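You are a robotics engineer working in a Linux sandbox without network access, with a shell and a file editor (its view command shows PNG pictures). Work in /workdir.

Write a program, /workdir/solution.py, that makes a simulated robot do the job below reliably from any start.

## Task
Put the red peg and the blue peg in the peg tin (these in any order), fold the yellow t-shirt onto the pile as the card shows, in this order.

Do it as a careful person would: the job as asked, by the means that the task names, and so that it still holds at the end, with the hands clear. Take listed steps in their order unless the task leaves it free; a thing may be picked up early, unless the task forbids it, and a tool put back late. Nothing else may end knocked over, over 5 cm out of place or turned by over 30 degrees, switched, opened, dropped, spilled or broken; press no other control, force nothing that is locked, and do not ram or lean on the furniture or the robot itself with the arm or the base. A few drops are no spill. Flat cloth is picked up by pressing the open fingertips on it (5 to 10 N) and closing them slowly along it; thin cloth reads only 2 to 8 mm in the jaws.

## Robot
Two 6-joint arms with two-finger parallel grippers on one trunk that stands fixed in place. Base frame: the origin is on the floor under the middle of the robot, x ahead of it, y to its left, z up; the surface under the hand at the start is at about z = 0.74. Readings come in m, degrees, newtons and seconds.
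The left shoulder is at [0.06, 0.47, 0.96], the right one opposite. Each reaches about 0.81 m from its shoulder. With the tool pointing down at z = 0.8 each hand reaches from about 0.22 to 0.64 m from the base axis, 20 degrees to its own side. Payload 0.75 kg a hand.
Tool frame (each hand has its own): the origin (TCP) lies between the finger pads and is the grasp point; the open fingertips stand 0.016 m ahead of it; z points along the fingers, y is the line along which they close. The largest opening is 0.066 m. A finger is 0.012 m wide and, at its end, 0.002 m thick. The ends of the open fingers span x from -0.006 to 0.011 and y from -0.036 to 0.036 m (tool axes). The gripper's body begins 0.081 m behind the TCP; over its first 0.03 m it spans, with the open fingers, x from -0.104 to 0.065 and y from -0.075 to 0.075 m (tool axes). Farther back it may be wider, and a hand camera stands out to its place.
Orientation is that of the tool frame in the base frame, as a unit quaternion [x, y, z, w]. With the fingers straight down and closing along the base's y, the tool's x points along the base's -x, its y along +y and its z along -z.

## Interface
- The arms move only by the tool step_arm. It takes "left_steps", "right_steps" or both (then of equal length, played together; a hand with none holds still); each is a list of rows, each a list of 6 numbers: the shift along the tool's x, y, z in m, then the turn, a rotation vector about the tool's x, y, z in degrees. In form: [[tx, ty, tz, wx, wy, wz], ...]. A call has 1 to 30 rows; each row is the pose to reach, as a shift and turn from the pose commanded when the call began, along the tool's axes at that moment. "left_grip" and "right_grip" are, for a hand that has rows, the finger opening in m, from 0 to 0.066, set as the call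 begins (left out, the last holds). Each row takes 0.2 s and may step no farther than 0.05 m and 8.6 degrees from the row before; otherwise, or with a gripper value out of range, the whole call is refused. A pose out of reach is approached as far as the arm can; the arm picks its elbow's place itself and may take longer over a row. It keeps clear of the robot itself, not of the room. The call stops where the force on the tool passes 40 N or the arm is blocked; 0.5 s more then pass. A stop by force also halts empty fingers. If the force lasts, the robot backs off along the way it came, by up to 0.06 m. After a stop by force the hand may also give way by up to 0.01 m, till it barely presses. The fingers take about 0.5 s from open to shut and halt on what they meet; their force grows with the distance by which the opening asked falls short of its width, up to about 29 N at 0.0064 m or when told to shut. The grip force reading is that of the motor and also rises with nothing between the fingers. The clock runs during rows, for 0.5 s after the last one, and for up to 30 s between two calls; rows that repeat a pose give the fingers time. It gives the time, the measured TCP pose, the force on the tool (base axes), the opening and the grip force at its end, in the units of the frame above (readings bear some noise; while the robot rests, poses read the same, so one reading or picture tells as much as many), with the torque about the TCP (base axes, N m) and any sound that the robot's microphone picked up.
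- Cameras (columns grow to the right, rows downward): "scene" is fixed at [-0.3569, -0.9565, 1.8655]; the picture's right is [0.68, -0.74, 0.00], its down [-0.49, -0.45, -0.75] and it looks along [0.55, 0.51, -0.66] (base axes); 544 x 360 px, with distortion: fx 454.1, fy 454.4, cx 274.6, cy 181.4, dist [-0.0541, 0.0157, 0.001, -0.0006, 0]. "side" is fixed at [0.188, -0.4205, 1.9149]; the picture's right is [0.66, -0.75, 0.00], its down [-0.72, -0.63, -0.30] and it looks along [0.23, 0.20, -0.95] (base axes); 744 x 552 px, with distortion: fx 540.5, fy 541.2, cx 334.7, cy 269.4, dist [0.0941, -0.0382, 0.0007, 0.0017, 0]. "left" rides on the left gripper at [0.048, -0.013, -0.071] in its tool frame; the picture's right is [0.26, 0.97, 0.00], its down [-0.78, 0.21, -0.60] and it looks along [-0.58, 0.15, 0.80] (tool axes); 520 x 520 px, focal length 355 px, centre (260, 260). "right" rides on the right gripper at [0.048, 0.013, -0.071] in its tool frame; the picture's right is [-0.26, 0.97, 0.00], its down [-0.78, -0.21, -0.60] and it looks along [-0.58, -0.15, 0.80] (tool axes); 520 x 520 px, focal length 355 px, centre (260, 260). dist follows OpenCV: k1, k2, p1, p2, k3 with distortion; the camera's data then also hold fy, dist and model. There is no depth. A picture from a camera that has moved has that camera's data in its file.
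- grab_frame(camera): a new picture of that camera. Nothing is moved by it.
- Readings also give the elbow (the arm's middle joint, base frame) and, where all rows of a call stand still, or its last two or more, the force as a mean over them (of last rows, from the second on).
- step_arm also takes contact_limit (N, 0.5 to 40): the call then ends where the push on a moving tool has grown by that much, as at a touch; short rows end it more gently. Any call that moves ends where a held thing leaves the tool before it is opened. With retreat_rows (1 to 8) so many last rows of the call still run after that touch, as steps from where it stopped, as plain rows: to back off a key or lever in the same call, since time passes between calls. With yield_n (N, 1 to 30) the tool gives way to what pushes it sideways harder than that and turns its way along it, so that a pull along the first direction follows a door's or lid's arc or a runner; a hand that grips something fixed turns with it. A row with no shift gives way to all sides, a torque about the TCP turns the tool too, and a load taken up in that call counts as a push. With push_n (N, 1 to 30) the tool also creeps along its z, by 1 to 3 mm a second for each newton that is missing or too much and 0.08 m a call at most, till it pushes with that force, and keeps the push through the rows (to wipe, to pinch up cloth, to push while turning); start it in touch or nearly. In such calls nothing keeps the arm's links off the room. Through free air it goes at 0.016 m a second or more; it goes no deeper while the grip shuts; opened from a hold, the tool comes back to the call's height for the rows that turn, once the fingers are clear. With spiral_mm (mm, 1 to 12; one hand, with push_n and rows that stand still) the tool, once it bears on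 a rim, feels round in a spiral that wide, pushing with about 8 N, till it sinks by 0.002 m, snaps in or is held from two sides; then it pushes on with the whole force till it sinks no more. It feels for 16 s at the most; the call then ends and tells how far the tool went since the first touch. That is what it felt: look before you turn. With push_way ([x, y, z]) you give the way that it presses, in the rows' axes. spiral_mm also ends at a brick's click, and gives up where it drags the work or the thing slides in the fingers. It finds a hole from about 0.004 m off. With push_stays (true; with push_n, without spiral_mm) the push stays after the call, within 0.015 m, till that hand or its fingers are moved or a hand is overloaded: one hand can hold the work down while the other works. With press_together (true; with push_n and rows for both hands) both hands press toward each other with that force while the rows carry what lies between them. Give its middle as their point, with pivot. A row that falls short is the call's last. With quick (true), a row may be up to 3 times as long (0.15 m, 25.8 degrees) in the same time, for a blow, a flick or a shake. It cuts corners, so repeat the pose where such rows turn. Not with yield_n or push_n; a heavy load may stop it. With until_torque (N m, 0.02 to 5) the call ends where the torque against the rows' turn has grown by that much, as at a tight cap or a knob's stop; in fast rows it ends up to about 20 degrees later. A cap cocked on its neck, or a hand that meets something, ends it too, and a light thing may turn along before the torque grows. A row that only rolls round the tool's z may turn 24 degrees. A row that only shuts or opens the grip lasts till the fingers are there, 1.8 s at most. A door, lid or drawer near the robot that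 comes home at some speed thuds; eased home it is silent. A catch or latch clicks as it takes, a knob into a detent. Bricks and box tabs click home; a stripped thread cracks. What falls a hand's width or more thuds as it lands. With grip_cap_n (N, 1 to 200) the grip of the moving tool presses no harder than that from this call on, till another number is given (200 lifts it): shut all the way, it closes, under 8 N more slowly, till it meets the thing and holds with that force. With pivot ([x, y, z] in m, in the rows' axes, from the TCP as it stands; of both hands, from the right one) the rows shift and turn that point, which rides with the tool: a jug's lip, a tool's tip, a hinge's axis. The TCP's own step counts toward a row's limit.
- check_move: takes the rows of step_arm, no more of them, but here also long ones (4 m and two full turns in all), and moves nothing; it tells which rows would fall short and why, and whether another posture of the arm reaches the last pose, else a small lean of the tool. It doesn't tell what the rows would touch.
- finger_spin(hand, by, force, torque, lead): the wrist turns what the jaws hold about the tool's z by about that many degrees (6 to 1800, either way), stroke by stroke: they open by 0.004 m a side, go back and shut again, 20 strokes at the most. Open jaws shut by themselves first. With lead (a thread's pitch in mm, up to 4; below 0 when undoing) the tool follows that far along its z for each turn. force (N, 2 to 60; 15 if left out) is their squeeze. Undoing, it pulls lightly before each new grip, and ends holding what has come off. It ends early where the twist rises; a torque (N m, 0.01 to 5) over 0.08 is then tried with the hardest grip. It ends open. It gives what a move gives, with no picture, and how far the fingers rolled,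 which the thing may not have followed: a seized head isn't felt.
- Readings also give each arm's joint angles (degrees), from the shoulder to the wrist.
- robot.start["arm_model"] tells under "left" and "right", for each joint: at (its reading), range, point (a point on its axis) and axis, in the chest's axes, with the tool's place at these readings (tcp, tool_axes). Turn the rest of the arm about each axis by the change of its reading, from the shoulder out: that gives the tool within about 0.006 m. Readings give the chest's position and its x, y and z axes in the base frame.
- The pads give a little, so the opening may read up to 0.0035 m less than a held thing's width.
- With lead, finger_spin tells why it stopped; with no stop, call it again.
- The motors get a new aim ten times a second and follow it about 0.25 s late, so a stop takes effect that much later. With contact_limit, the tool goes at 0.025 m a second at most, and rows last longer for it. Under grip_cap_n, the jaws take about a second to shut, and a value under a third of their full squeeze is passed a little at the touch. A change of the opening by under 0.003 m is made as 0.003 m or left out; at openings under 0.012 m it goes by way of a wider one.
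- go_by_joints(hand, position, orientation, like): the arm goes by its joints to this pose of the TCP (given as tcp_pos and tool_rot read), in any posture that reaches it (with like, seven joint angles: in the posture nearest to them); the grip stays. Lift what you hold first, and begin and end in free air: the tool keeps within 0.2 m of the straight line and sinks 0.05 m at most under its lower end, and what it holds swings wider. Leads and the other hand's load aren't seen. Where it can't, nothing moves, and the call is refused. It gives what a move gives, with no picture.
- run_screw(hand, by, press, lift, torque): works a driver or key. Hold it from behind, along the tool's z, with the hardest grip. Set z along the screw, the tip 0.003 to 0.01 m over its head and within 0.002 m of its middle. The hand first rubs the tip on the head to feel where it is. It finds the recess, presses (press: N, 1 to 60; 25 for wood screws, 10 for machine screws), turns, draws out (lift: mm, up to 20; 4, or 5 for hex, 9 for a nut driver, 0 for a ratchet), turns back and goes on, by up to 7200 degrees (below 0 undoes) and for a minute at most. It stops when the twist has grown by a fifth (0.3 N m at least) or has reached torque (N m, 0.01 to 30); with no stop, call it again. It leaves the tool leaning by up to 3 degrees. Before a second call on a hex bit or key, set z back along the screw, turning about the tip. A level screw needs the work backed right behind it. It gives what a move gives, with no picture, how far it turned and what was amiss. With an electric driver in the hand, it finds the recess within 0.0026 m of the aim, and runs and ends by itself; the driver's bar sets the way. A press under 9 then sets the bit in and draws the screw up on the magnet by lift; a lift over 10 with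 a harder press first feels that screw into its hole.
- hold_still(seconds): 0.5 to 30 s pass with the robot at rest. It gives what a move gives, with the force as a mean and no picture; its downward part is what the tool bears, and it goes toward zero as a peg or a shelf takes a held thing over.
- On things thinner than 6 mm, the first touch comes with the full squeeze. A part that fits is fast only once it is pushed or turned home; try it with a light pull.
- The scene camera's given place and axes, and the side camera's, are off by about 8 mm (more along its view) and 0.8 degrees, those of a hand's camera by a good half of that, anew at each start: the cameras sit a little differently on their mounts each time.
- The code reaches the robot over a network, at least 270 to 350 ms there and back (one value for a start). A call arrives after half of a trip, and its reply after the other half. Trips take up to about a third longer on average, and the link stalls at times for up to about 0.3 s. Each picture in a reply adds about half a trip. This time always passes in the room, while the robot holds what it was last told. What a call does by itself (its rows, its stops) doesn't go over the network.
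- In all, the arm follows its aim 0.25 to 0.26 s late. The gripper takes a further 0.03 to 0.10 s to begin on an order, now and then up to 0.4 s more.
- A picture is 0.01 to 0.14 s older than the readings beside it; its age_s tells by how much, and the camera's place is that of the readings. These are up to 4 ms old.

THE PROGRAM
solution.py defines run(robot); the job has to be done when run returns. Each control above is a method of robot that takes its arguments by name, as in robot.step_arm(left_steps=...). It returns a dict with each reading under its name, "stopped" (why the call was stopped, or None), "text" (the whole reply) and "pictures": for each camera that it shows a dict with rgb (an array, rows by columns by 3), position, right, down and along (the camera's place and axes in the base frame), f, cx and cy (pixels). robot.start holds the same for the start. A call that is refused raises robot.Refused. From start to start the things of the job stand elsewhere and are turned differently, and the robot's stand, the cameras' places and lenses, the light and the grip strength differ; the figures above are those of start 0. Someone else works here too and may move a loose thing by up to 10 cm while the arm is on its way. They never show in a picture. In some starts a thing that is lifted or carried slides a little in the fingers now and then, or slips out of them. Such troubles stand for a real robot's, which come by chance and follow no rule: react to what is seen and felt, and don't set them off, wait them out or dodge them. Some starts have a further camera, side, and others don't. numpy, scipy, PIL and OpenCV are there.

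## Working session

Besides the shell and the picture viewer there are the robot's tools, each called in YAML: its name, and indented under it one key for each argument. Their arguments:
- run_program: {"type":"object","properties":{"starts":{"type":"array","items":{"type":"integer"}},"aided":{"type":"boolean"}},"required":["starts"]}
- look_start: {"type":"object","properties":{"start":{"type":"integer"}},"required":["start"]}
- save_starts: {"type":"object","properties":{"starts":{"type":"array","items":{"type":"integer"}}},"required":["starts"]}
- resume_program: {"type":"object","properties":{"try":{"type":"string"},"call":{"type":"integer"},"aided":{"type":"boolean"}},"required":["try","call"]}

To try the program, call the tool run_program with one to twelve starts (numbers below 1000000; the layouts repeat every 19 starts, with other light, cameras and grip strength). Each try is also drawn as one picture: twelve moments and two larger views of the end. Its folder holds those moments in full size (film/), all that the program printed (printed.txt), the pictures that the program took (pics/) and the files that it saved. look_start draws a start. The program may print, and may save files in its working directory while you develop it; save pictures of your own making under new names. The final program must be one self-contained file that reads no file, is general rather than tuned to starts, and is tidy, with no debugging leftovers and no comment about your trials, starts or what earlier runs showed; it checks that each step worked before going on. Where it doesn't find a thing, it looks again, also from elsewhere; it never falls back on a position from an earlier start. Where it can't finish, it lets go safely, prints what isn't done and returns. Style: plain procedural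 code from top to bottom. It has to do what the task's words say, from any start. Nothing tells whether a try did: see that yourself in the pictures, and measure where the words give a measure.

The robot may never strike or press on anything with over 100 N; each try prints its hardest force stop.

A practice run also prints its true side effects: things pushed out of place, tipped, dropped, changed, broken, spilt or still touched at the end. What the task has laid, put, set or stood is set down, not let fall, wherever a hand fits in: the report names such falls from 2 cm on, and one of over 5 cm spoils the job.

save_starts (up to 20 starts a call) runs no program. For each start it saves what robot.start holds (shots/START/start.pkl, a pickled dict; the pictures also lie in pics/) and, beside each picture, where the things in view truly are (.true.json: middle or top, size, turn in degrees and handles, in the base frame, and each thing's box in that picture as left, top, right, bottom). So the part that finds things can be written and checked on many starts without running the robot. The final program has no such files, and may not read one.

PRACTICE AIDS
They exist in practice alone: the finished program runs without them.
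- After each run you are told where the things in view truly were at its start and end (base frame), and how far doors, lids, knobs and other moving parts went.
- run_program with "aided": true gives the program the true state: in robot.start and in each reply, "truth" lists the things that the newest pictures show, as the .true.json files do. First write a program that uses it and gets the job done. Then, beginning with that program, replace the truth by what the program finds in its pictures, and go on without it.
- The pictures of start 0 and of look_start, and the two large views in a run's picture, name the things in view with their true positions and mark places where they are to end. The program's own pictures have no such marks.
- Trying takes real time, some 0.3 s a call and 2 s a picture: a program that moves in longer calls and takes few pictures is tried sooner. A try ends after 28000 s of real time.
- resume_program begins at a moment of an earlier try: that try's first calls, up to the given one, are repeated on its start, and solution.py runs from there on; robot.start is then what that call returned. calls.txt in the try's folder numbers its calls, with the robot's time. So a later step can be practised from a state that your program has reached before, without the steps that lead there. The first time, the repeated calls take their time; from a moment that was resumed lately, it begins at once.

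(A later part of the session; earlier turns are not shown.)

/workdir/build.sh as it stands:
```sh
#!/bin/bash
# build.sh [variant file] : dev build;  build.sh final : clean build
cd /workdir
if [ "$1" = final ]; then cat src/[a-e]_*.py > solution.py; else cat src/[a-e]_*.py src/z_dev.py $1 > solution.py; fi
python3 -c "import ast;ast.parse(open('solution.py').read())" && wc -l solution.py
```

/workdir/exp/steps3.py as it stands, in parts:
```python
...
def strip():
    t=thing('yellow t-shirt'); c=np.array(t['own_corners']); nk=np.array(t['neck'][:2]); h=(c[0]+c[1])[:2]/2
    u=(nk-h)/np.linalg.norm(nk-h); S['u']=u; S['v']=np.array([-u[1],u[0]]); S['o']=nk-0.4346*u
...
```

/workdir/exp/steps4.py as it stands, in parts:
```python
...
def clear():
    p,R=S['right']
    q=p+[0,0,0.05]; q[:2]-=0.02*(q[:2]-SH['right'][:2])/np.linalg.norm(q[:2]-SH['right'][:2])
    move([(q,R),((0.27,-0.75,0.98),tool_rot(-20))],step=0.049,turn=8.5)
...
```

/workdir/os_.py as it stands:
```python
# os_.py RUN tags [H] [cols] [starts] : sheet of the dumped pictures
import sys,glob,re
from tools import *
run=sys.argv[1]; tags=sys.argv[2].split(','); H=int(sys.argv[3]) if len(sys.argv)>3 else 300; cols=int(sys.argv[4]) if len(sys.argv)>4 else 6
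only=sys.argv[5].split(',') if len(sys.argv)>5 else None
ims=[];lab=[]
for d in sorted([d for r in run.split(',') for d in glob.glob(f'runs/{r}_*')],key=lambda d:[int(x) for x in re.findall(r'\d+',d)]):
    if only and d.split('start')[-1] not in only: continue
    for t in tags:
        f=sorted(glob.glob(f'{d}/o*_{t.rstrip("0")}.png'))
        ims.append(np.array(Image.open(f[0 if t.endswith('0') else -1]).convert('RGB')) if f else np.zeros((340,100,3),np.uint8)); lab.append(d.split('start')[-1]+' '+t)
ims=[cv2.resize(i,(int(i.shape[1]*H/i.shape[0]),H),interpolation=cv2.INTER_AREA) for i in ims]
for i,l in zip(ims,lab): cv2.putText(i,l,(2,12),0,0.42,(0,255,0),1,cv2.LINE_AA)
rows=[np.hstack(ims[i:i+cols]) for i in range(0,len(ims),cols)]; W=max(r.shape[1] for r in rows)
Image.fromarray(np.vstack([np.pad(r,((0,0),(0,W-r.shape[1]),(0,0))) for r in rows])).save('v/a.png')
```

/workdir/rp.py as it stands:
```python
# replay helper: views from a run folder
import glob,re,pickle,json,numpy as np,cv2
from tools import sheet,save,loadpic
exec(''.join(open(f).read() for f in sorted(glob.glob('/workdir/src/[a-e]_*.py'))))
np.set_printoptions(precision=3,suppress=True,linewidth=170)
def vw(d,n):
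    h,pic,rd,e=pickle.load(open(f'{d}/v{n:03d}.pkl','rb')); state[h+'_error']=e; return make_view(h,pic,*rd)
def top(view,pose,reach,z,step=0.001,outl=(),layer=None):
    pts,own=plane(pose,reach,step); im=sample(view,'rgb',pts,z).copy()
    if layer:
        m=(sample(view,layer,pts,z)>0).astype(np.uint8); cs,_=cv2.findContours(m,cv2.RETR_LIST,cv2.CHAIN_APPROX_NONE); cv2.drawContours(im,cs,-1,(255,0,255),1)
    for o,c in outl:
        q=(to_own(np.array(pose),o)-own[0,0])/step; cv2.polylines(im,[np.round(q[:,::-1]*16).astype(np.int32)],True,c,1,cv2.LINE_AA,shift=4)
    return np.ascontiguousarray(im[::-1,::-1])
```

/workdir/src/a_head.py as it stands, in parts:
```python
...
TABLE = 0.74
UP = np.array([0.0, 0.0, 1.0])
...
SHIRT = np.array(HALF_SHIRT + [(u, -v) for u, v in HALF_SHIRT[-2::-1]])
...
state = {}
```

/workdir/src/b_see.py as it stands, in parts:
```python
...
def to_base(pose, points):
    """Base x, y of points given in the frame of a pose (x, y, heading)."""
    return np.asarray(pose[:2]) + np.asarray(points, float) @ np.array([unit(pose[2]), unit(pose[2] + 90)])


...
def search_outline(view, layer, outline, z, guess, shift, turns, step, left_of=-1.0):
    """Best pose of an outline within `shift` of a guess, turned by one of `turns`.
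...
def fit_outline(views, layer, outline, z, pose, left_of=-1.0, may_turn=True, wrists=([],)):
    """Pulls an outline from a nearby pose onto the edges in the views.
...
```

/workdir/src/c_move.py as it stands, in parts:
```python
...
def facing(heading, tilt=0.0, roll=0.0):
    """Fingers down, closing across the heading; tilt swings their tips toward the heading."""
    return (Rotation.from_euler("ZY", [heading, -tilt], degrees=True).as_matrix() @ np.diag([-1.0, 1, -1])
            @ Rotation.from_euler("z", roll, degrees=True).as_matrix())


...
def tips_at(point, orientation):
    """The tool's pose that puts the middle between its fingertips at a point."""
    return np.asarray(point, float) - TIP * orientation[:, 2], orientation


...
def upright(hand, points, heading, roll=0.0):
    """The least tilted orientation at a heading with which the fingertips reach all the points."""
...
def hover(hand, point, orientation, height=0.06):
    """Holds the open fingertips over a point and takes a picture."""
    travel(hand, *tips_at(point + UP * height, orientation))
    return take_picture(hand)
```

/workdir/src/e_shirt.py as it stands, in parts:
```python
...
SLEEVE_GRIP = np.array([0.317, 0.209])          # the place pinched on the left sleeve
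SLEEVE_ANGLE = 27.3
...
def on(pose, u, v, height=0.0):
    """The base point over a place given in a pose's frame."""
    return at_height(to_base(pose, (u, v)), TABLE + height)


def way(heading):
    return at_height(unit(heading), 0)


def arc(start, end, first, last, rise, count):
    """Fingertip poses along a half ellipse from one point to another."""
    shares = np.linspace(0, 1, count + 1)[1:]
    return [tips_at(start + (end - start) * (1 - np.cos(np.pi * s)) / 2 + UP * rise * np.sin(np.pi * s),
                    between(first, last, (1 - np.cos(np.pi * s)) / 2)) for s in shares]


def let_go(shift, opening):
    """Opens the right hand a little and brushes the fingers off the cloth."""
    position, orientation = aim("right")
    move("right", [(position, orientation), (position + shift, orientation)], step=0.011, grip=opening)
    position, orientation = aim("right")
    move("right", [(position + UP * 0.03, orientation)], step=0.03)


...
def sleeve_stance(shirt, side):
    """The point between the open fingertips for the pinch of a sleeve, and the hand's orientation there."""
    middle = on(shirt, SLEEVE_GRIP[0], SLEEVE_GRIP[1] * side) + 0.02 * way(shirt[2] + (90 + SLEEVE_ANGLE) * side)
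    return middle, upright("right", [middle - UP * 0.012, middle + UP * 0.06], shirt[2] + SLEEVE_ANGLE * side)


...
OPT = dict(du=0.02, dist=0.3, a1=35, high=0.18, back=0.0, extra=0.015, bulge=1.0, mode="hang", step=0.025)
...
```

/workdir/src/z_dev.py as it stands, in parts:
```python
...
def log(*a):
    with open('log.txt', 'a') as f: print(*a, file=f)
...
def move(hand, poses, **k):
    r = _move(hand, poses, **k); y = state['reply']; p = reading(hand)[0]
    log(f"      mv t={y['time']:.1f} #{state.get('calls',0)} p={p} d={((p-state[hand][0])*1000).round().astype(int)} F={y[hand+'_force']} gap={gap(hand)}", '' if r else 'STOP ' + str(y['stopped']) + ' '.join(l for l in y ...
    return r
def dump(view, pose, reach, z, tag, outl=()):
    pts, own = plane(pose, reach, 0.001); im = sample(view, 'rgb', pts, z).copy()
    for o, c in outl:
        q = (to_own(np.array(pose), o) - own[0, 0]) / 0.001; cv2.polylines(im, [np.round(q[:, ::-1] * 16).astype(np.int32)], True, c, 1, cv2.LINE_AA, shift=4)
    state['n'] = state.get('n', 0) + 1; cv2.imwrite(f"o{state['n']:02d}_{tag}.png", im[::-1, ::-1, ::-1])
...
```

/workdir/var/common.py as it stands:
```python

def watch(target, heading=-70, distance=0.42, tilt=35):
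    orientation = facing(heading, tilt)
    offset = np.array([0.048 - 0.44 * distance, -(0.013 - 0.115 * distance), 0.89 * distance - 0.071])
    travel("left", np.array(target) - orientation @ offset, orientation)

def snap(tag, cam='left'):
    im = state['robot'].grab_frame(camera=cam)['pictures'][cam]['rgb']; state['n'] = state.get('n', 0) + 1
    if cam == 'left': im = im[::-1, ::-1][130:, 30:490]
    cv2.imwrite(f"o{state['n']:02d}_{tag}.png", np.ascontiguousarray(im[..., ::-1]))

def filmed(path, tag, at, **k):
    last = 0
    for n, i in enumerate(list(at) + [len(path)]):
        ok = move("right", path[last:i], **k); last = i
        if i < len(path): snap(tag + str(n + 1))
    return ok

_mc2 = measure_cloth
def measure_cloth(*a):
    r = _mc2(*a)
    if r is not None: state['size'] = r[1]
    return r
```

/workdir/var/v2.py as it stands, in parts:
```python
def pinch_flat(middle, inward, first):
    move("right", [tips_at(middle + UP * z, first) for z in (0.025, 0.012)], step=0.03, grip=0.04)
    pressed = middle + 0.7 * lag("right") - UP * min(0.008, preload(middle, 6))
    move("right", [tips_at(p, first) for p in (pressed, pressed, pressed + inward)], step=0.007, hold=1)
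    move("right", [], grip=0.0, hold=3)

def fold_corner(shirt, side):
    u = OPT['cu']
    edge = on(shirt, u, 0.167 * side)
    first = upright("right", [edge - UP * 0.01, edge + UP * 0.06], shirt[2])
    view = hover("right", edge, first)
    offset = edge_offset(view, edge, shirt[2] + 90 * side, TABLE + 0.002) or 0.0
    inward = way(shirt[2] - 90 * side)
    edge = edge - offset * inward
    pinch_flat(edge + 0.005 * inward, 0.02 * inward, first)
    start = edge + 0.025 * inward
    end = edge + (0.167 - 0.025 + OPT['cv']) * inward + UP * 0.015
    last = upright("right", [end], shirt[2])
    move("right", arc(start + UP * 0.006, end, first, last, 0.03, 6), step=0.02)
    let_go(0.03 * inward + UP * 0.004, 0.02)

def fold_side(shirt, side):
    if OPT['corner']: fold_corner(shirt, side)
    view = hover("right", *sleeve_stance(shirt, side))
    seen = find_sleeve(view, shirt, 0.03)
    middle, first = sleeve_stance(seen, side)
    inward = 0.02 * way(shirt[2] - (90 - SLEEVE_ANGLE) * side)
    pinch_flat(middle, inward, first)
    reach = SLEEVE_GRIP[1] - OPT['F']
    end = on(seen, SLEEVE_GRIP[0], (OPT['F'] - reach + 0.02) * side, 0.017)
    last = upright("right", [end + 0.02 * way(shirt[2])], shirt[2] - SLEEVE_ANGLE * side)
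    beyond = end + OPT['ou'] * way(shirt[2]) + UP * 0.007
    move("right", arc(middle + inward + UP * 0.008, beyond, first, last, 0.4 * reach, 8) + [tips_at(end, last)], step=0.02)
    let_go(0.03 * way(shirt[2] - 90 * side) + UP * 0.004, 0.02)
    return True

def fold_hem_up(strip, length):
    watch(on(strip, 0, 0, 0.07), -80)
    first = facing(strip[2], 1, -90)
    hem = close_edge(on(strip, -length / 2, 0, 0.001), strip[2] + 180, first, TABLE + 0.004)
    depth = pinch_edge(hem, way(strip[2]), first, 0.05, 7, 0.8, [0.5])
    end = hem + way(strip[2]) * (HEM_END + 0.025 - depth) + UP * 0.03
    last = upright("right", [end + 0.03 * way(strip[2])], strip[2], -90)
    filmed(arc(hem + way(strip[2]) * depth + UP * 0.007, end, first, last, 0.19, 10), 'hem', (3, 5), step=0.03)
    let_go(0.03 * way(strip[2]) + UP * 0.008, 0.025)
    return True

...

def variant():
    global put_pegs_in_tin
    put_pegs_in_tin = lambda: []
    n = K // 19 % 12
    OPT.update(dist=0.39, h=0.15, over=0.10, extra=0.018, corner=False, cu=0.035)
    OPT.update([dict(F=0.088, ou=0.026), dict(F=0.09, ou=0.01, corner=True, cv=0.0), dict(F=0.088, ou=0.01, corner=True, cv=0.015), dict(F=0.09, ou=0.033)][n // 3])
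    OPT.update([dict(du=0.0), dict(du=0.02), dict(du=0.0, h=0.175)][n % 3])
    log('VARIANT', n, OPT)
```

View /workdir/v/a.png

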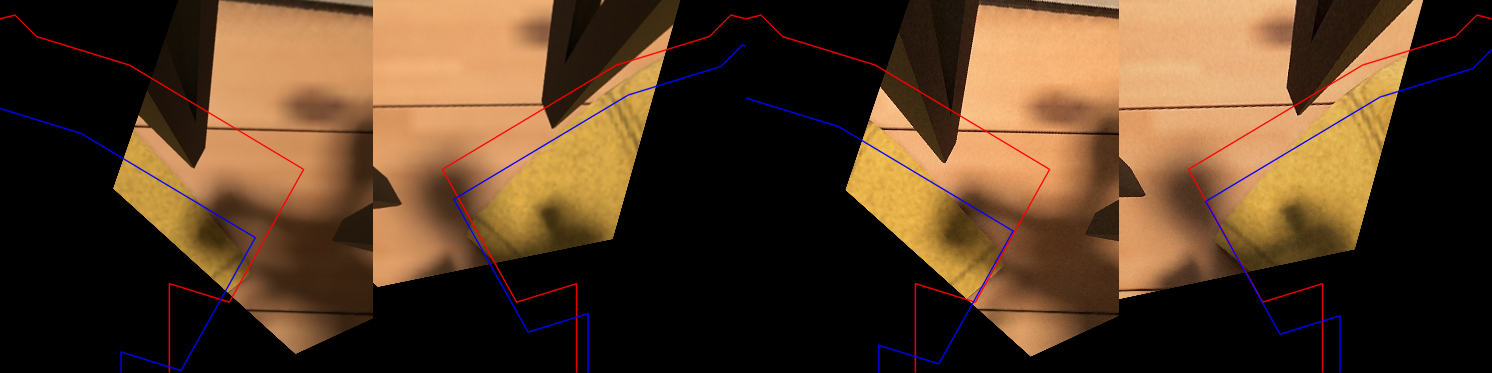

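```bash
cd /workdir && python3 - <<'E'
s=open('var/v2.py').read()
a=s.index('def fold_side'); b=s.index('def fold_hem_up')
s=s[:a]+'''def turned_about(pose, point, angle):
    heading = pose[2] + angle
    return np.array([*(to_base(pose, point) - to_base((0, 0, heading), point)), heading])

def fold_side(shirt, side):
    seen = shirt
    if OPT['corner']:
        fold_corner(shirt, side)
        seen = turned_about(shirt, (0.44, 0.06 * side), 17 * side)
    middle, first = sleeve_stance(seen, side)
    view = hover("right", middle - 0.03 * way(seen[2] + SLEEVE_ANGLE * side), first, 0.10)
    fits = [search_outline(view, "yellow", SHIRT, TABLE + 0.002, turned_about(seen, SLEEVE_GRIP * [1, side], a), 0.05, [0], 0.002) for a in range(-15, 16, 3)]
    seen = fit_outline([view], "yellow", SHIRT, TABLE + 0.002, max(fits, key=lambda f: f[1])[0])
    dump(view, (*to_base(shirt, (0.3, 0.18 * side)), shirt[2]), (0.13, 0.13), TABLE + .003, 'sl%d' % (side + 1), [(to_base(shirt, SHIRT), (255, 0, 0)), (to_base(seen, SHIRT), (0, 0, 255))])
    middle, first = sleeve_stance(seen, side)
    inward = 0.02 * way(seen[2] - (90 - SLEEVE_ANGLE) * side)
    pinch_flat(middle, inward, first)
    reach = SLEEVE_GRIP[1] - OPT['F']
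    end = on(shirt if OPT['corner'] else seen, SLEEVE_GRIP[0] + OPT.get('eu', 0), (OPT['F'] - reach + 0.02) * side, 0.017)
    last = upright("right", [end + 0.02 * way(shirt[2])], shirt[2] - SLEEVE_ANGLE * side)
    beyond = end + OPT['ou'] * way(shirt[2]) + UP * 0.007
    move("right", arc(middle + inward + UP * 0.008, beyond, first, last, OPT.get('k', 0.4) * reach, 8) + [tips_at(end, last)], step=0.02)
    let_go(0.03 * way(shirt[2] - 90 * side) + UP * 0.004, 0.02)
    return True

'''+s[b:]
s=s.replace("first = facing(strip[2], 1, -90)","first = facing(strip[2], OPT['ht'], -90)")
a=s.index('def variant')
s=s[:a]+'''def variant():
    global put_pegs_in_tin
    put_pegs_in_tin = lambda: []
    n = K // 19 % 12
    OPT.update(dist=0.39, h=0.15, over=0.10, extra=0.012, corner=True, cu=0.035, du=0.0, ht=6, F=0.09, ou=0.0, eu=-0.005)
    OPT.update([dict(cv=-0.012), dict(cv=0.004), dict(cv=0.018), dict(corner=False, F=0.084, ou=0.016, eu=0.0)][n // 3])
    OPT.update([dict(), dict(k=0.7, du=-0.01), dict(ou=OPT['ou'] + 0.008 * OPT['corner'], a1=45)][n % 3])
    log('VARIANT', n, OPT)
'''
open('var/v3.py','w').write(s)
E
./build.sh "var/common.py var/v3.py"; python3 -c "
print([(36+v)*19+2 for v in range(12)])"
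```

```text
1002 solution.py
[686, 705, 724, 743, 762, 781, 800, 819, 838, 857, 876, 895]
```

run_program:
  starts: [686,705,724,743,762,781,800,819,838,857,876,895]

```text
start 686: the program ran to its end; ended at 196 s after 99 calls; force stops 0; side effects: none; picture: runs/017_start686/film.png
truly, at the start (base frame, m): red peg middle [0.291, 0.068, 0.748], turned -33.0 degrees; wash tin top [0.445, 0.12, 0.744], turned -90.0 degrees; blue peg middle [0.454, 0.281, 0.748], turned 5.0 degrees; yellow t-shirt middle [0.481, -0.229, 0.742], its own corners (two of the hem, then the upper outer ends) [[0.259, -0.408, 0.742], [0.241, -0.075, 0.742], [0.583, 0.029, 0.743], [0.609, -0.476, 0.743]], the middle of its top edge [0.684, -0.219, 0.742], 100% lying open; peg tin middle [0.445, 0.12, 0.757], turned -90.0 degrees
truly, at the end (base frame, m): red peg middle [0.291, 0.068, 0.748], turned -33.0 degrees; wash tin top [0.445, 0.12, 0.744], turned -90.0 degrees; blue peg middle [0.454, 0.281, 0.748], turned 5.0 degrees; yellow t-shirt middle [0.36, -0.619, 0.791], its own corners (two of the hem, then the upper outer ends) [[0.457, -0.583, 0.793], [0.416, -0.651, 0.786], [0.389, -0.574, 0.79], [0.398, -0.644, 0.805]], the middle of its top edge [0.462, -0.626, 0.785], 28% lying open; folded blue t-shirt middle [0.38, -0.659, 0.771], turned -87.0 degrees; folded green t-shirt middle [0.389, -0.644, 0.75], turned -93.0 degrees; peg tin middle [0.445, 0.12, 0.757], turned -90.0 degrees

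start 705: the program ran to its end; ended at 176 s after 99 calls; force stops 0; side effects: none; picture: runs/017_start705/film.png
truly, at the start (base frame, m): red peg middle [0.291, 0.068, 0.748], turned -33.0 degrees; wash tin top [0.445, 0.12, 0.744], turned -90.0 degrees; blue peg middle [0.454, 0.281, 0.748], turned 5.0 degrees; yellow t-shirt middle [0.481, -0.229, 0.742], its own corners (two of the hem, then the upper outer ends) [[0.259, -0.408, 0.742], [0.241, -0.075, 0.742], [0.583, 0.029, 0.743], [0.609, -0.476, 0.743]], the middle of its top edge [0.684, -0.219, 0.742], 100% lying open; peg tin middle [0.445, 0.12, 0.757], turned -90.0 degrees
truly, at the end (base frame, m): red peg middle [0.291, 0.068, 0.748], turned -33.0 degrees; wash tin top [0.445, 0.12, 0.744], turned -90.0 degrees; blue peg middle [0.454, 0.281, 0.748], turned 5.0 degrees; yellow t-shirt middle [0.365, -0.624, 0.794], its own corners (two of the hem, then the upper outer ends) [[0.361, -0.536, 0.744], [0.366, -0.635, 0.783], [0.405, -0.582, 0.797], [0.421, -0.681, 0.813]], the middle of its top edge [0.431, -0.586, 0.811], 30% lying open; folded blue t-shirt middle [0.379, -0.637, 0.771], turned -93.0 degrees; folded green t-shirt middle [0.389, -0.636, 0.75], turned -96.0 degrees; peg tin middle [0.445, 0.12, 0.757], turned -90.0 degrees

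start 724: the program ran to its end; ended at 183 s after 99 calls; force stops 0; side effects: none; picture: runs/017_start724/film.png
truly, at the start (base frame, m): red peg middle [0.291, 0.068, 0.748], turned -33.0 degrees; wash tin top [0.445, 0.12, 0.744], turned -90.0 degrees; blue peg middle [0.454, 0.281, 0.748], turned 5.0 degrees; yellow t-shirt middle [0.481, -0.23, 0.742], its own corners (two of the hem, then the upper outer ends) [[0.259, -0.408, 0.742], [0.241, -0.076, 0.742], [0.583, 0.028, 0.743], [0.609, -0.476, 0.743]], the middle of its top edge [0.684, -0.219, 0.742], 100% lying open; peg tin middle [0.445, 0.12, 0.757], turned -90.0 degrees
truly, at the end (base frame, m): red peg middle [0.291, 0.068, 0.748], turned -33.0 degrees; wash tin top [0.445, 0.12, 0.744], turned -90.0 degrees; blue peg middle [0.454, 0.281, 0.748], turned 5.0 degrees; yellow t-shirt middle [0.373, -0.642, 0.796], its own corners (two of the hem, then the upper outer ends) [[0.432, -0.555, 0.8], [0.459, -0.683, 0.783], [0.404, -0.589, 0.797], [0.401, -0.682, 0.806]], the middle of its top edge [0.473, -0.645, 0.789], 26% lying open; folded blue t-shirt middle [0.378, -0.646, 0.771], turned -94.0 degrees; folded green t-shirt middle [0.389, -0.639, 0.75], turned -96.0 degrees; peg tin middle [0.445, 0.12, 0.757], turned -90.0 degrees

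start 743: the program ran to its end; ended at 186 s after 99 calls; force stops 0; side effects: none; picture: runs/017_start743/film.png
truly, at the start (base frame, m): red peg middle [0.291, 0.068, 0.748], turned -33.0 degrees; wash tin top [0.445, 0.12, 0.744], turned -90.0 degrees; blue peg middle [0.454, 0.281, 0.748], turned 5.0 degrees; yellow t-shirt middle [0.481, -0.23, 0.742], its own corners (two of the hem, then the upper outer ends) [[0.259, -0.408, 0.742], [0.241, -0.076, 0.742], [0.583, 0.028, 0.743], [0.609, -0.476, 0.743]], the middle of its top edge [0.684, -0.219, 0.742], 100% lying open; peg tin middle [0.445, 0.12, 0.757], turned -90.0 degrees
truly, at the end (base frame, m): red peg middle [0.291, 0.068, 0.748], turned -33.0 degrees; wash tin top [0.445, 0.12, 0.744], turned -90.0 degrees; blue peg middle [0.454, 0.281, 0.748], turned 5.0 degrees; yellow t-shirt middle [0.382, -0.605, 0.782], its own corners (two of the hem, then the upper outer ends) [[0.255, -0.54, 0.742], [0.466, -0.563, 0.763], [0.423, -0.58, 0.77], [0.443, -0.634, 0.782]], the middle of its top edge [0.501, -0.627, 0.754], 31% lying open; folded blue t-shirt middle [0.358, -0.706, 0.771], turned -110.0 degrees; folded green t-shirt middle [0.384, -0.664, 0.75], turned -100.0 degrees; peg tin middle [0.445, 0.12, 0.757], turned -90.0 degrees

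start 762: the program ran to its end; ended at 181 s after 99 calls; force stops 0; side effects: none; picture: runs/017_start762/film.png
truly, at the start (base frame, m): red peg middle [0.291, 0.068, 0.748], turned -33.0 degrees; wash tin top [0.445, 0.12, 0.744], turned -90.0 degrees; blue peg middle [0.454, 0.281, 0.748], turned 5.0 degrees; yellow t-shirt middle [0.481, -0.229, 0.742], its own corners (two of the hem, then the upper outer ends) [[0.259, -0.408, 0.742], [0.241, -0.075, 0.742], [0.583, 0.029, 0.743], [0.609, -0.476, 0.743]], the middle of its top edge [0.684, -0.219, 0.742], 100% lying open; peg tin middle [0.445, 0.12, 0.757], turned -90.0 degrees
truly, at the end (base frame, m): red peg middle [0.291, 0.068, 0.748], turned -33.0 degrees; wash tin top [0.445, 0.12, 0.744], turned -90.0 degrees; blue peg middle [0.454, 0.281, 0.748], turned 5.0 degrees; yellow t-shirt middle [0.362, -0.615, 0.8], its own corners (two of the hem, then the upper outer ends) [[0.383, -0.539, 0.742], [0.393, -0.619, 0.839], [0.389, -0.583, 0.782], [0.423, -0.612, 0.783]], the middle of its top edge [0.438, -0.599, 0.793], 22% lying open; folded blue t-shirt middle [0.381, -0.652, 0.771], turned -88.0 degrees; folded green t-shirt middle [0.389, -0.64, 0.75], turned -94.0 degrees; peg tin middle [0.445, 0.12, 0.757], turned -90.0 degrees

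start 781: the program ran to its end; ended at 184 s after 99 calls; force stops 0; side effects: none; picture: runs/017_start781/film.png
truly, at the start (base frame, m): red peg middle [0.291, 0.068, 0.748], turned -33.0 degrees; wash tin top [0.445, 0.12, 0.744], turned -90.0 degrees; blue peg middle [0.454, 0.281, 0.748], turned 5.0 degrees; yellow t-shirt middle [0.481, -0.23, 0.742], its own corners (two of the hem, then the upper outer ends) [[0.259, -0.408, 0.742], [0.241, -0.076, 0.742], [0.583, 0.028, 0.743], [0.609, -0.476, 0.743]], the middle of its top edge [0.684, -0.219, 0.742], 100% lying open; peg tin middle [0.445, 0.12, 0.757], turned -90.0 degrees
truly, at the end (base frame, m): red peg middle [0.291, 0.068, 0.748], turned -33.0 degrees; wash tin top [0.445, 0.12, 0.744], turned -90.0 degrees; blue peg middle [0.454, 0.281, 0.748], turned 5.0 degrees; yellow t-shirt middle [0.368, -0.641, 0.794], its own corners (two of the hem, then the upper outer ends) [[0.497, -0.597, 0.787], [0.441, -0.674, 0.797], [0.397, -0.59, 0.791], [0.411, -0.657, 0.795]], the middle of its top edge [0.471, -0.633, 0.793], 29% lying open; folded blue t-shirt middle [0.379, -0.637, 0.771], turned -93.0 degrees; folded green t-shirt middle [0.389, -0.637, 0.75], turned -96.0 degrees; peg tin middle [0.445, 0.12, 0.757], turned -90.0 degrees

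start 800: the program ran to its end; ended at 185 s after 99 calls; force stops 0; side effects: none; picture: runs/017_start800/film.png
truly, at the start (base frame, m): red peg middle [0.291, 0.068, 0.748], turned -33.0 degrees; wash tin top [0.445, 0.12, 0.744], turned -90.0 degrees; blue peg middle [0.454, 0.281, 0.748], turned 5.0 degrees; yellow t-shirt middle [0.481, -0.23, 0.742], its own corners (two of the hem, then the upper outer ends) [[0.259, -0.408, 0.742], [0.241, -0.076, 0.742], [0.583, 0.028, 0.743], [0.609, -0.476, 0.743]], the middle of its top edge [0.684, -0.219, 0.742], 100% lying open; peg tin middle [0.445, 0.12, 0.757], turned -90.0 degrees
truly, at the end (base frame, m): red peg middle [0.291, 0.068, 0.748], turned -33.0 degrees; wash tin top [0.445, 0.12, 0.744], turned -90.0 degrees; blue peg middle [0.454, 0.281, 0.748], turned 5.0 degrees; yellow t-shirt middle [0.389, -0.582, 0.79], its own corners (two of the hem, then the upper outer ends) [[0.479, -0.498, 0.75], [0.471, -0.497, 0.741], [0.425, -0.584, 0.783], [0.41, -0.668, 0.805]], the middle of its top edge [0.472, -0.658, 0.784], 27% lying open; folded blue t-shirt middle [0.379, -0.643, 0.771], turned -92.0 degrees; folded green t-shirt middle [0.389, -0.639, 0.75], turned -95.0 degrees; peg tin middle [0.445, 0.12, 0.757], turned -90.0 degrees

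start 819: the program ran to its end; ended at 184 s after 99 calls; force stops 0; side effects: none; picture: runs/017_start819/film.png
truly, at the start (base frame, m): red peg middle [0.291, 0.068, 0.748], turned -33.0 degrees; wash tin top [0.445, 0.12, 0.744], turned -90.0 degrees; blue peg middle [0.454, 0.281, 0.748], turned 5.0 degrees; yellow t-shirt middle [0.481, -0.23, 0.742], its own corners (two of the hem, then the upper outer ends) [[0.259, -0.408, 0.742], [0.241, -0.076, 0.742], [0.583, 0.028, 0.743], [0.609, -0.476, 0.743]], the middle of its top edge [0.684, -0.219, 0.742], 100% lying open; peg tin middle [0.445, 0.12, 0.757], turned -90.0 degrees
truly, at the end (base frame, m): red peg middle [0.291, 0.068, 0.748], turned -33.0 degrees; wash tin top [0.445, 0.12, 0.744], turned -90.0 degrees; blue peg middle [0.454, 0.281, 0.748], turned 5.0 degrees; yellow t-shirt middle [0.367, -0.638, 0.797], its own corners (two of the hem, then the upper outer ends) [[0.497, -0.556, 0.792], [0.436, -0.651, 0.783], [0.405, -0.602, 0.791], [0.381, -0.682, 0.812]], the middle of its top edge [0.47, -0.633, 0.797], 25% lying open; folded blue t-shirt middle [0.379, -0.637, 0.771], turned -93.0 degrees; folded green t-shirt middle [0.389, -0.637, 0.75], turned -96.0 degrees; peg tin middle [0.445, 0.12, 0.757], turned -90.0 degrees

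start 838: the program ran to its end; ended at 183 s after 99 calls; force stops 0; side effects: none; picture: runs/017_start838/film.png
truly, at the start (base frame, m): red peg middle [0.291, 0.068, 0.748], turned -33.0 degrees; wash tin top [0.445, 0.12, 0.744], turned -90.0 degrees; blue peg middle [0.454, 0.281, 0.748], turned 5.0 degrees; yellow t-shirt middle [0.481, -0.229, 0.742], its own corners (two of the hem, then the upper outer ends) [[0.259, -0.408, 0.742], [0.241, -0.075, 0.742], [0.583, 0.029, 0.743], [0.609, -0.476, 0.743]], the middle of its top edge [0.684, -0.219, 0.742], 100% lying open; peg tin middle [0.445, 0.12, 0.757], turned -90.0 degrees
truly, at the end (base frame, m): red peg middle [0.291, 0.068, 0.748], turned -33.0 degrees; wash tin top [0.445, 0.12, 0.744], turned -90.0 degrees; blue peg middle [0.454, 0.281, 0.748], turned 5.0 degrees; yellow t-shirt middle [0.362, -0.648, 0.794], its own corners (two of the hem, then the upper outer ends) [[0.494, -0.58, 0.79], [0.421, -0.665, 0.783], [0.373, -0.591, 0.791], [0.366, -0.706, 0.796]], the middle of its top edge [0.465, -0.645, 0.796], 27% lying open; folded blue t-shirt middle [0.379, -0.643, 0.771], turned -92.0 degrees; folded green t-shirt middle [0.389, -0.637, 0.75], turned -96.0 degrees; peg tin middle [0.445, 0.12, 0.757], turned -90.0 degrees

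start 857: the program ran to its end; ended at 161 s after 89 calls; force stops 0; side effects: none; picture: runs/017_start857/film.png
truly, at the start (base frame, m): red peg middle [0.291, 0.068, 0.748], turned -33.0 degrees; wash tin top [0.445, 0.12, 0.744], turned -90.0 degrees; blue peg middle [0.454, 0.281, 0.748], turned 5.0 degrees; yellow t-shirt middle [0.481, -0.23, 0.742], its own corners (two of the hem, then the upper outer ends) [[0.259, -0.408, 0.742], [0.241, -0.076, 0.742], [0.583, 0.028, 0.743], [0.609, -0.476, 0.743]], the middle of its top edge [0.684, -0.219, 0.742], 100% lying open; peg tin middle [0.445, 0.12, 0.757], turned -90.0 degrees
truly, at the end (base frame, m): red peg middle [0.291, 0.068, 0.748], turned -33.0 degrees; wash tin top [0.445, 0.12, 0.744], turned -90.0 degrees; blue peg middle [0.454, 0.281, 0.748], turned 5.0 degrees; yellow t-shirt middle [0.371, -0.639, 0.796], its own corners (two of the hem, then the upper outer ends) [[0.402, -0.54, 0.759], [0.373, -0.677, 0.783], [0.396, -0.61, 0.786], [0.405, -0.681, 0.796]], the middle of its top edge [0.466, -0.666, 0.79], 28% lying open; folded blue t-shirt middle [0.379, -0.637, 0.771], turned -93.0 degrees; folded green t-shirt middle [0.389, -0.637, 0.75], turned -96.0 degrees; peg tin middle [0.445, 0.12, 0.757], turned -90.0 degrees

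start 876: the program ran to its end; ended at 161 s after 83 calls; force stops 0; side effects: none; picture: runs/017_start876/film.png
truly, at the start (base frame, m): red peg middle [0.291, 0.068, 0.748], turned -33.0 degrees; wash tin top [0.445, 0.12, 0.744], turned -90.0 degrees; blue peg middle [0.454, 0.281, 0.748], turned 5.0 degrees; yellow t-shirt middle [0.481, -0.23, 0.742], its own corners (two of the hem, then the upper outer ends) [[0.259, -0.408, 0.742], [0.241, -0.076, 0.742], [0.583, 0.028, 0.743], [0.609, -0.476, 0.743]], the middle of its top edge [0.684, -0.219, 0.742], 100% lying open; peg tin middle [0.445, 0.12, 0.757], turned -90.0 degrees
truly, at the end (base frame, m): red peg middle [0.291, 0.068, 0.748], turned -33.0 degrees; wash tin top [0.445, 0.12, 0.744], turned -90.0 degrees; blue peg middle [0.454, 0.281, 0.748], turned 5.0 degrees; yellow t-shirt middle [0.365, -0.647, 0.797], its own corners (two of the hem, then the upper outer ends) [[0.452, -0.538, 0.76], [0.385, -0.673, 0.792], [0.407, -0.583, 0.794], [0.398, -0.702, 0.805]], the middle of its top edge [0.474, -0.639, 0.783], 27% lying open; folded blue t-shirt middle [0.379, -0.64, 0.771], turned -92.0 degrees; folded green t-shirt middle [0.389, -0.637, 0.75], turned -96.0 degrees; peg tin middle [0.445, 0.12, 0.757], turned -90.0 degrees

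start 895: the program ran to its end; ended at 152 s after 83 calls; force stops 0; side effects: none; picture: runs/017_start895/film.png
truly, at the start (base frame, m): red peg middle [0.291, 0.068, 0.748], turned -33.0 degrees; wash tin top [0.445, 0.12, 0.744], turned -90.0 degrees; blue peg middle [0.454, 0.281, 0.748], turned 5.0 degrees; yellow t-shirt middle [0.481, -0.229, 0.742], its own corners (two of the hem, then the upper outer ends) [[0.259, -0.408, 0.742], [0.241, -0.075, 0.742], [0.583, 0.029, 0.743], [0.609, -0.476, 0.743]], the middle of its top edge [0.684, -0.219, 0.742], 100% lying open; peg tin middle [0.445, 0.12, 0.757], turned -90.0 degrees
truly, at the end (base frame, m): red peg middle [0.291, 0.068, 0.748], turned -33.0 degrees; blue peg middle [0.454, 0.281, 0.748], turned 5.0 degrees; yellow t-shirt middle [0.372, -0.629, 0.798], its own corners (two of the hem, then the upper outer ends) [[0.435, -0.537, 0.746], [0.404, -0.658, 0.783], [0.421, -0.577, 0.802], [0.401, -0.668, 0.807]], the middle of its top edge [0.475, -0.635, 0.786], 26% lying open; folded blue t-shirt middle [0.379, -0.645, 0.771], turned -92.0 degrees; folded green t-shirt middle [0.389, -0.639, 0.75], turned -95.0 degrees; peg tin middle [0.445, 0.12, 0.757], turned -90.0 degrees
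```

```bash
cd /workdir; python3 os_.py 017 strip,packet0,final 270 9; grep -h FINAL $(ls -d runs/017_* | sed 's/$/\/log.txt/')
```

```text
FINAL [-10.   8.] 2.5 [200. 196.] 0.837
FINAL [-21.  -3.] -8.0 [237. 217.] 0.727
FINAL [ 2. -4.] -2.5 [198. 199.] 0.836
FINAL [-13.  15.] -11.5 [261. 200.] 0.646
FINAL [11. 27.] 29.5 [196. 194.] 0.802
FINAL [ 4. -4.] 2.0 [215. 204.] 0.833
FINAL [24. 28.] 11.5 [176. 207.] 0.723
FINAL [ 4. -2.] 0.5 [206. 194.] 0.834
FINAL [  2. -13.] 2.5 [215. 194.] 0.796
FINAL [ 2. -7.] -9.0 [180. 230.] 0.78
FINAL [-4. -8.] 4.5 [214. 196.] 0.782
FINAL [-2.  3.] -6.0 [199. 191.] 0.828
```

View /workdir/v/a.png

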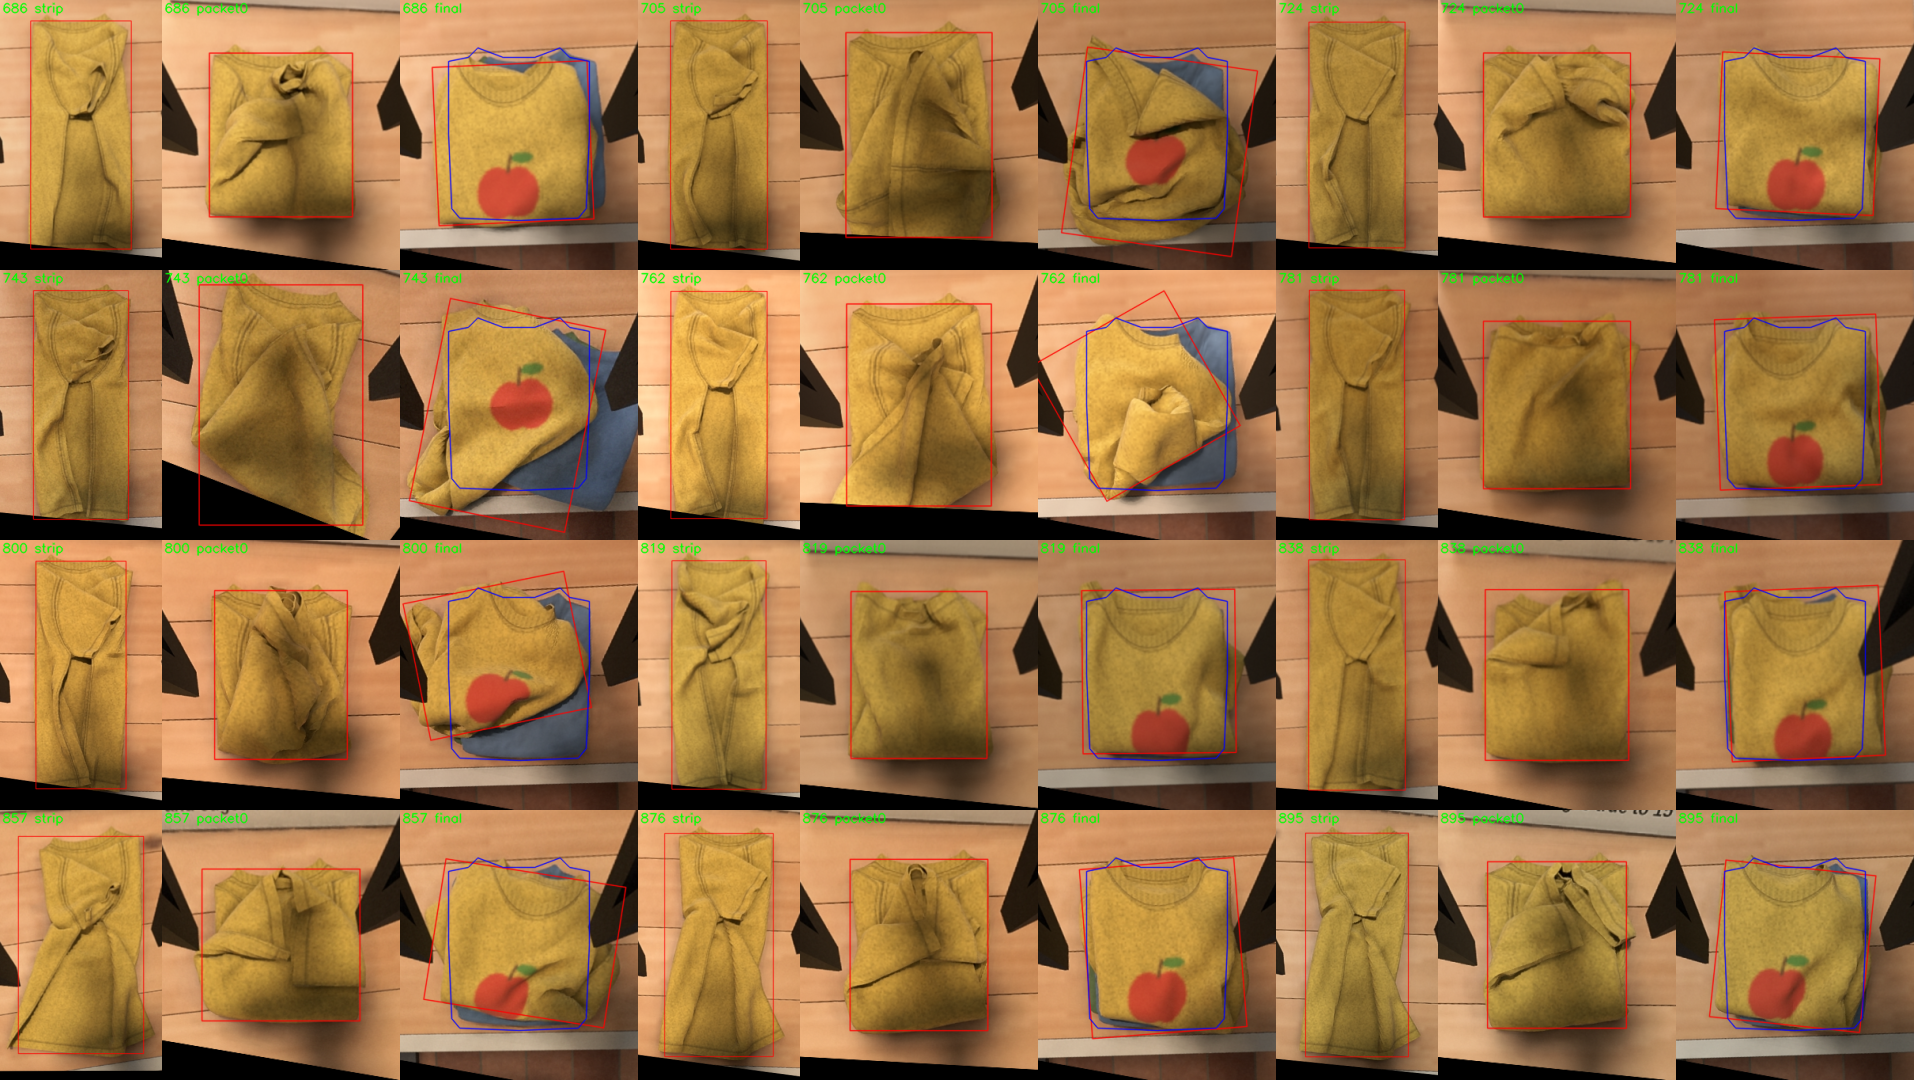

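```bash
cd /workdir; cat > t11.py <<'E'
import sys
from rp import *
ims=[]
for k in sys.argv[2].split(','):
    d=f'runs/{sys.argv[1]}_start{k}'; L=open(d+'/log.txt').read().split('\n')
    i=[j for j,l in enumerate(L) if 'edge_offset' in l and '0.7440' in l][0]
    print(k,L[i]); print('\n'.join(l[6:130] for l in L[i+1:i+9] if 'mv' in l))
    n=int(re.search(r'#(\d+)',L[i]).group(1)); p=[float(x) for x in re.search(r'\[(.*?)\]',L[i]).group(1).split()]; off=float(L[i].split('->')[1]) if 'None' not in L[i] else 0
    state.clear(); v=vw(d,n); h=float(L[i].split('],')[1].split(',')[0])-180
    im=top(v,(p[0]+0.02,p[1],h),(0.06,0.07),TABLE+.003,0.0004,outl=[(to_base((p[0],p[1],h),[(-off,-.006),(-off,.006)]),(255,0,0))]); cv2.putText(im,k,(2,14),0,0.5,(0,255,0),1)
    ims.append(np.vstack([im]+[cv2.resize(cv2.imread(glob.glob(d+f'/o*_hem{j}.png')[0])[...,::-1],(im.shape[1],298)) for j in (1,2)]))
cv2.imwrite('v/a.png',np.hstack(ims)[...,::-1])
E
python3 t11.py 017 705,743,762,800,781,724
```

```text
705 111.5 #59 edge_offset(view,[ 0.261 -0.3    0.741],178.0207,0.7440) -> 0.0100
mv t=113.5 #60 p=[ 0.2655 -0.2989  0.7994] d=[3 1 5] F=[1.9, 0.8, 3.1] gap=0.0499  
mv t=115.3 #61 p=[ 0.2635 -0.2971  0.7632] d=[4 4 6] F=[1.7, 1.3, 3.8] gap=0.0499  
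mv t=116.3 #62 p=[ 0.2653 -0.2983  0.7596] d=[-2  3  4] F=[-5.1, -4.4, 5.9] gap=0.0251  
mv t=117.7 #63 p=[ 0.2714 -0.299   0.759 ] d=[-1  3  4] F=[-4.7, -3.2, 3.5] gap=0.002  
mv t=119.9 #64 p=[ 0.3363 -0.3032  0.918 ] d=[-6  0 -4] F=[-0.6, 0.1, -4.7] gap=0.002  
mv t=122.0 #66 p=[ 0.4417 -0.308   0.9673] d=[-3 -1  2] F=[-7.9, -2.9, -2.8] gap=0.002  
mv t=125.3 #68 p=[ 0.6122 -0.3107  0.7891] d=[-6  2  2] F=[-14.1, -3.8, 2.3] gap=0.002  
743 120.5 #59 edge_offset(view,[ 0.26  -0.298  0.741],177.0787,0.7440) -> 0.0110
mv t=122.2 #60 p=[ 0.2622 -0.2977  0.7962] d=[2 1 2] F=[2.2, 1.0, 3.9] gap=0.0499  
mv t=124.0 #61 p=[ 0.2634 -0.2961  0.7682] d=[0 0 0] F=[1.9, 1.7, 4.3] gap=0.0499 STOP Noneright hand out of reach, approach
mv t=125.1 #62 p=[ 0.262  -0.2988  0.7597] d=[-4  0  4] F=[-9.2, -6.2, 27.3] gap=0.0254  
mv t=126.6 #63 p=[ 0.2675 -0.2973  0.7591] d=[-4  2  4] F=[-6.8, -2.8, 19.2] gap=0.0016  
mv t=128.8 #64 p=[ 0.3338 -0.3013  0.9158] d=[-7  1 -7] F=[-2.9, -2.0, -3.4] gap=0.0016  
mv t=131.1 #66 p=[ 0.4373 -0.3074  0.9616] d=[-5  0 -4] F=[-7.9, -3.4, -2.4] gap=0.0016  
mv t=134.6 #68 p=[ 0.6072 -0.3132  0.7811] d=[-9  3 -6] F=[-13.4, -4.4, 2.5] gap=0.0016  
762 114.5 #59 edge_offset(view,[ 0.264 -0.304  0.741],178.9725,0.7440) -> 0.0150
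mv t=116.7 #60 p=[ 0.2644 -0.299   0.7988] d=[5 5 4] F=[2.8, 1.5, 3.9] gap=0.0501  
mv t=118.3 #61 p=[ 0.2612 -0.3019  0.7729] d=[0 0 0] F=[1.6, 1.7, 3.9] gap=0.0501 STOP Noneright hand out of reach, approach
mv t=119.9 #62 p=[ 0.2619 -0.307   0.7594] d=[-2  0  3] F=[-7.3, -2.5, 24.8] gap=0.0252  
mv t=121.3 #63 p=[ 0.2667 -0.3071  0.7589] d=[-3  0  4] F=[-8.9, -4.3, 23.8] gap=0.003  
mv t=123.6 #64 p=[ 0.3354 -0.3069  0.9147] d=[-5 -2 -8] F=[-2.2, -1.9, -3.9] gap=0.0022  
mv t=125.7 #66 p=[ 0.4371 -0.3069  0.9587] d=[-5  0 -7] F=[-8.7, -4.0, -2.8] gap=0.0022  
mv t=129.1 #68 p=[ 0.6094 -0.3091  0.7798] d=[-7  1 -7] F=[-14.3, -4.2, 2.1] gap=0.0022  
800 121.7 #59 edge_offset(view,[ 0.261 -0.311  0.741],179.9961,0.7440) -> 0.0100
mv t=123.7 #60 p=[ 0.2635 -0.3091  0.8006] d=[1 2 6] F=[0.5, -0.1, 2.7] gap=0.0504  
mv t=125.5 #61 p=[ 0.265  -0.3075  0.7615] d=[3 4 4] F=[0.7, 0.6, 4.2] gap=0.0504  
mv t=126.6 #62 p=[ 0.2671 -0.3085  0.7599] d=[-2  3  4] F=[-7.1, -2.4, 12.3] gap=0.0226  
mv t=128.0 #63 p=[ 0.2758 -0.3075  0.7603] d=[1 4 5] F=[-6.2, -2.7, 15.3] gap=0.0044  
mv t=130.2 #64 p=[ 0.3397 -0.313   0.922 ] d=[-3 -2  0] F=[-4.8, -2.9, -3.0] gap=0.0042  
mv t=132.3 #66 p=[ 0.4401 -0.3126  0.9657] d=[-5 -2  0] F=[-8.4, -3.2, -3.0] gap=0.0042  
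mv t=135.7 #68 p=[ 0.6144 -0.3077  0.7868] d=[-4  3  0] F=[-12.3, -3.1, 2.0] gap=0.0044  
781 113.7 #59 edge_offset(view,[ 0.259 -0.293  0.741],175.2994,0.7440) -> 0.0080
mv t=115.3 #60 p=[ 0.2649 -0.2904  0.7999] d=[2 3 5] F=[1.8, -0.1, 3.4] gap=0.0499  
mv t=117.1 #61 p=[ 0.2634 -0.2919  0.7615] d=[3 4 4] F=[1.1, 1.9, 4.0] gap=0.0499  
mv t=118.7 #62 p=[ 0.2666 -0.2943  0.7591] d=[-2  2  3] F=[-5.8, -4.4, 4.2] gap=0.025  
mv t=120.6 #63 p=[ 0.2729 -0.2941  0.7591] d=[0 3 4] F=[-3.1, -2.7, 7.2] gap=0.004  
mv t=122.9 #64 p=[ 0.3386 -0.3005  0.9185] d=[-4  0 -4] F=[-2.4, -1.6, -3.5] gap=0.004  
mv t=125.0 #66 p=[ 0.4398 -0.3092  0.9646] d=[-5 -1 -1] F=[-8.0, -2.8, -2.6] gap=0.004  
mv t=128.4 #68 p=[ 0.6127 -0.319   0.7857] d=[-5  4 -1] F=[-13.9, -3.6, 2.2] gap=0.004  
724 115.6 #59 edge_offset(view,[ 0.265 -0.3    0.741],178.1590,0.7440) -> 0.0110
mv t=117.4 #60 p=[ 0.2685 -0.2973  0.7992] d=[4 3 5] F=[1.4, 1.5, 3.5] gap=0.0499  
mv t=119.3 #61 p=[ 0.2666 -0.2988  0.761 ] d=[5 3 4] F=[1.5, 1.4, 3.7] gap=0.0499  
mv t=120.9 #62 p=[ 0.2707 -0.3008  0.7589] d=[1 2 3] F=[-4.7, -4.0, 2.7] gap=0.0247  
mv t=122.3 #63 p=[ 0.276  -0.2998  0.7591] d=[1 3 4] F=[-5.4, -2.5, 6.9] gap=0.0029  
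mv t=124.7 #64 p=[ 0.3425 -0.3035  0.9187] d=[-2 -1 -4] F=[-2.3, -1.6, -3.8] gap=0.0029  
mv t=126.9 #66 p=[ 0.4437 -0.308   0.9654] d=[-3 -2  0] F=[-7.0, -3.3, -1.9] gap=0.0029  
mv t=130.3 #68 p=[ 0.6186 -0.3089  0.7883] d=[-2  3  1] F=[-14.7, -3.5, 2.5] gap=0.0029  
```

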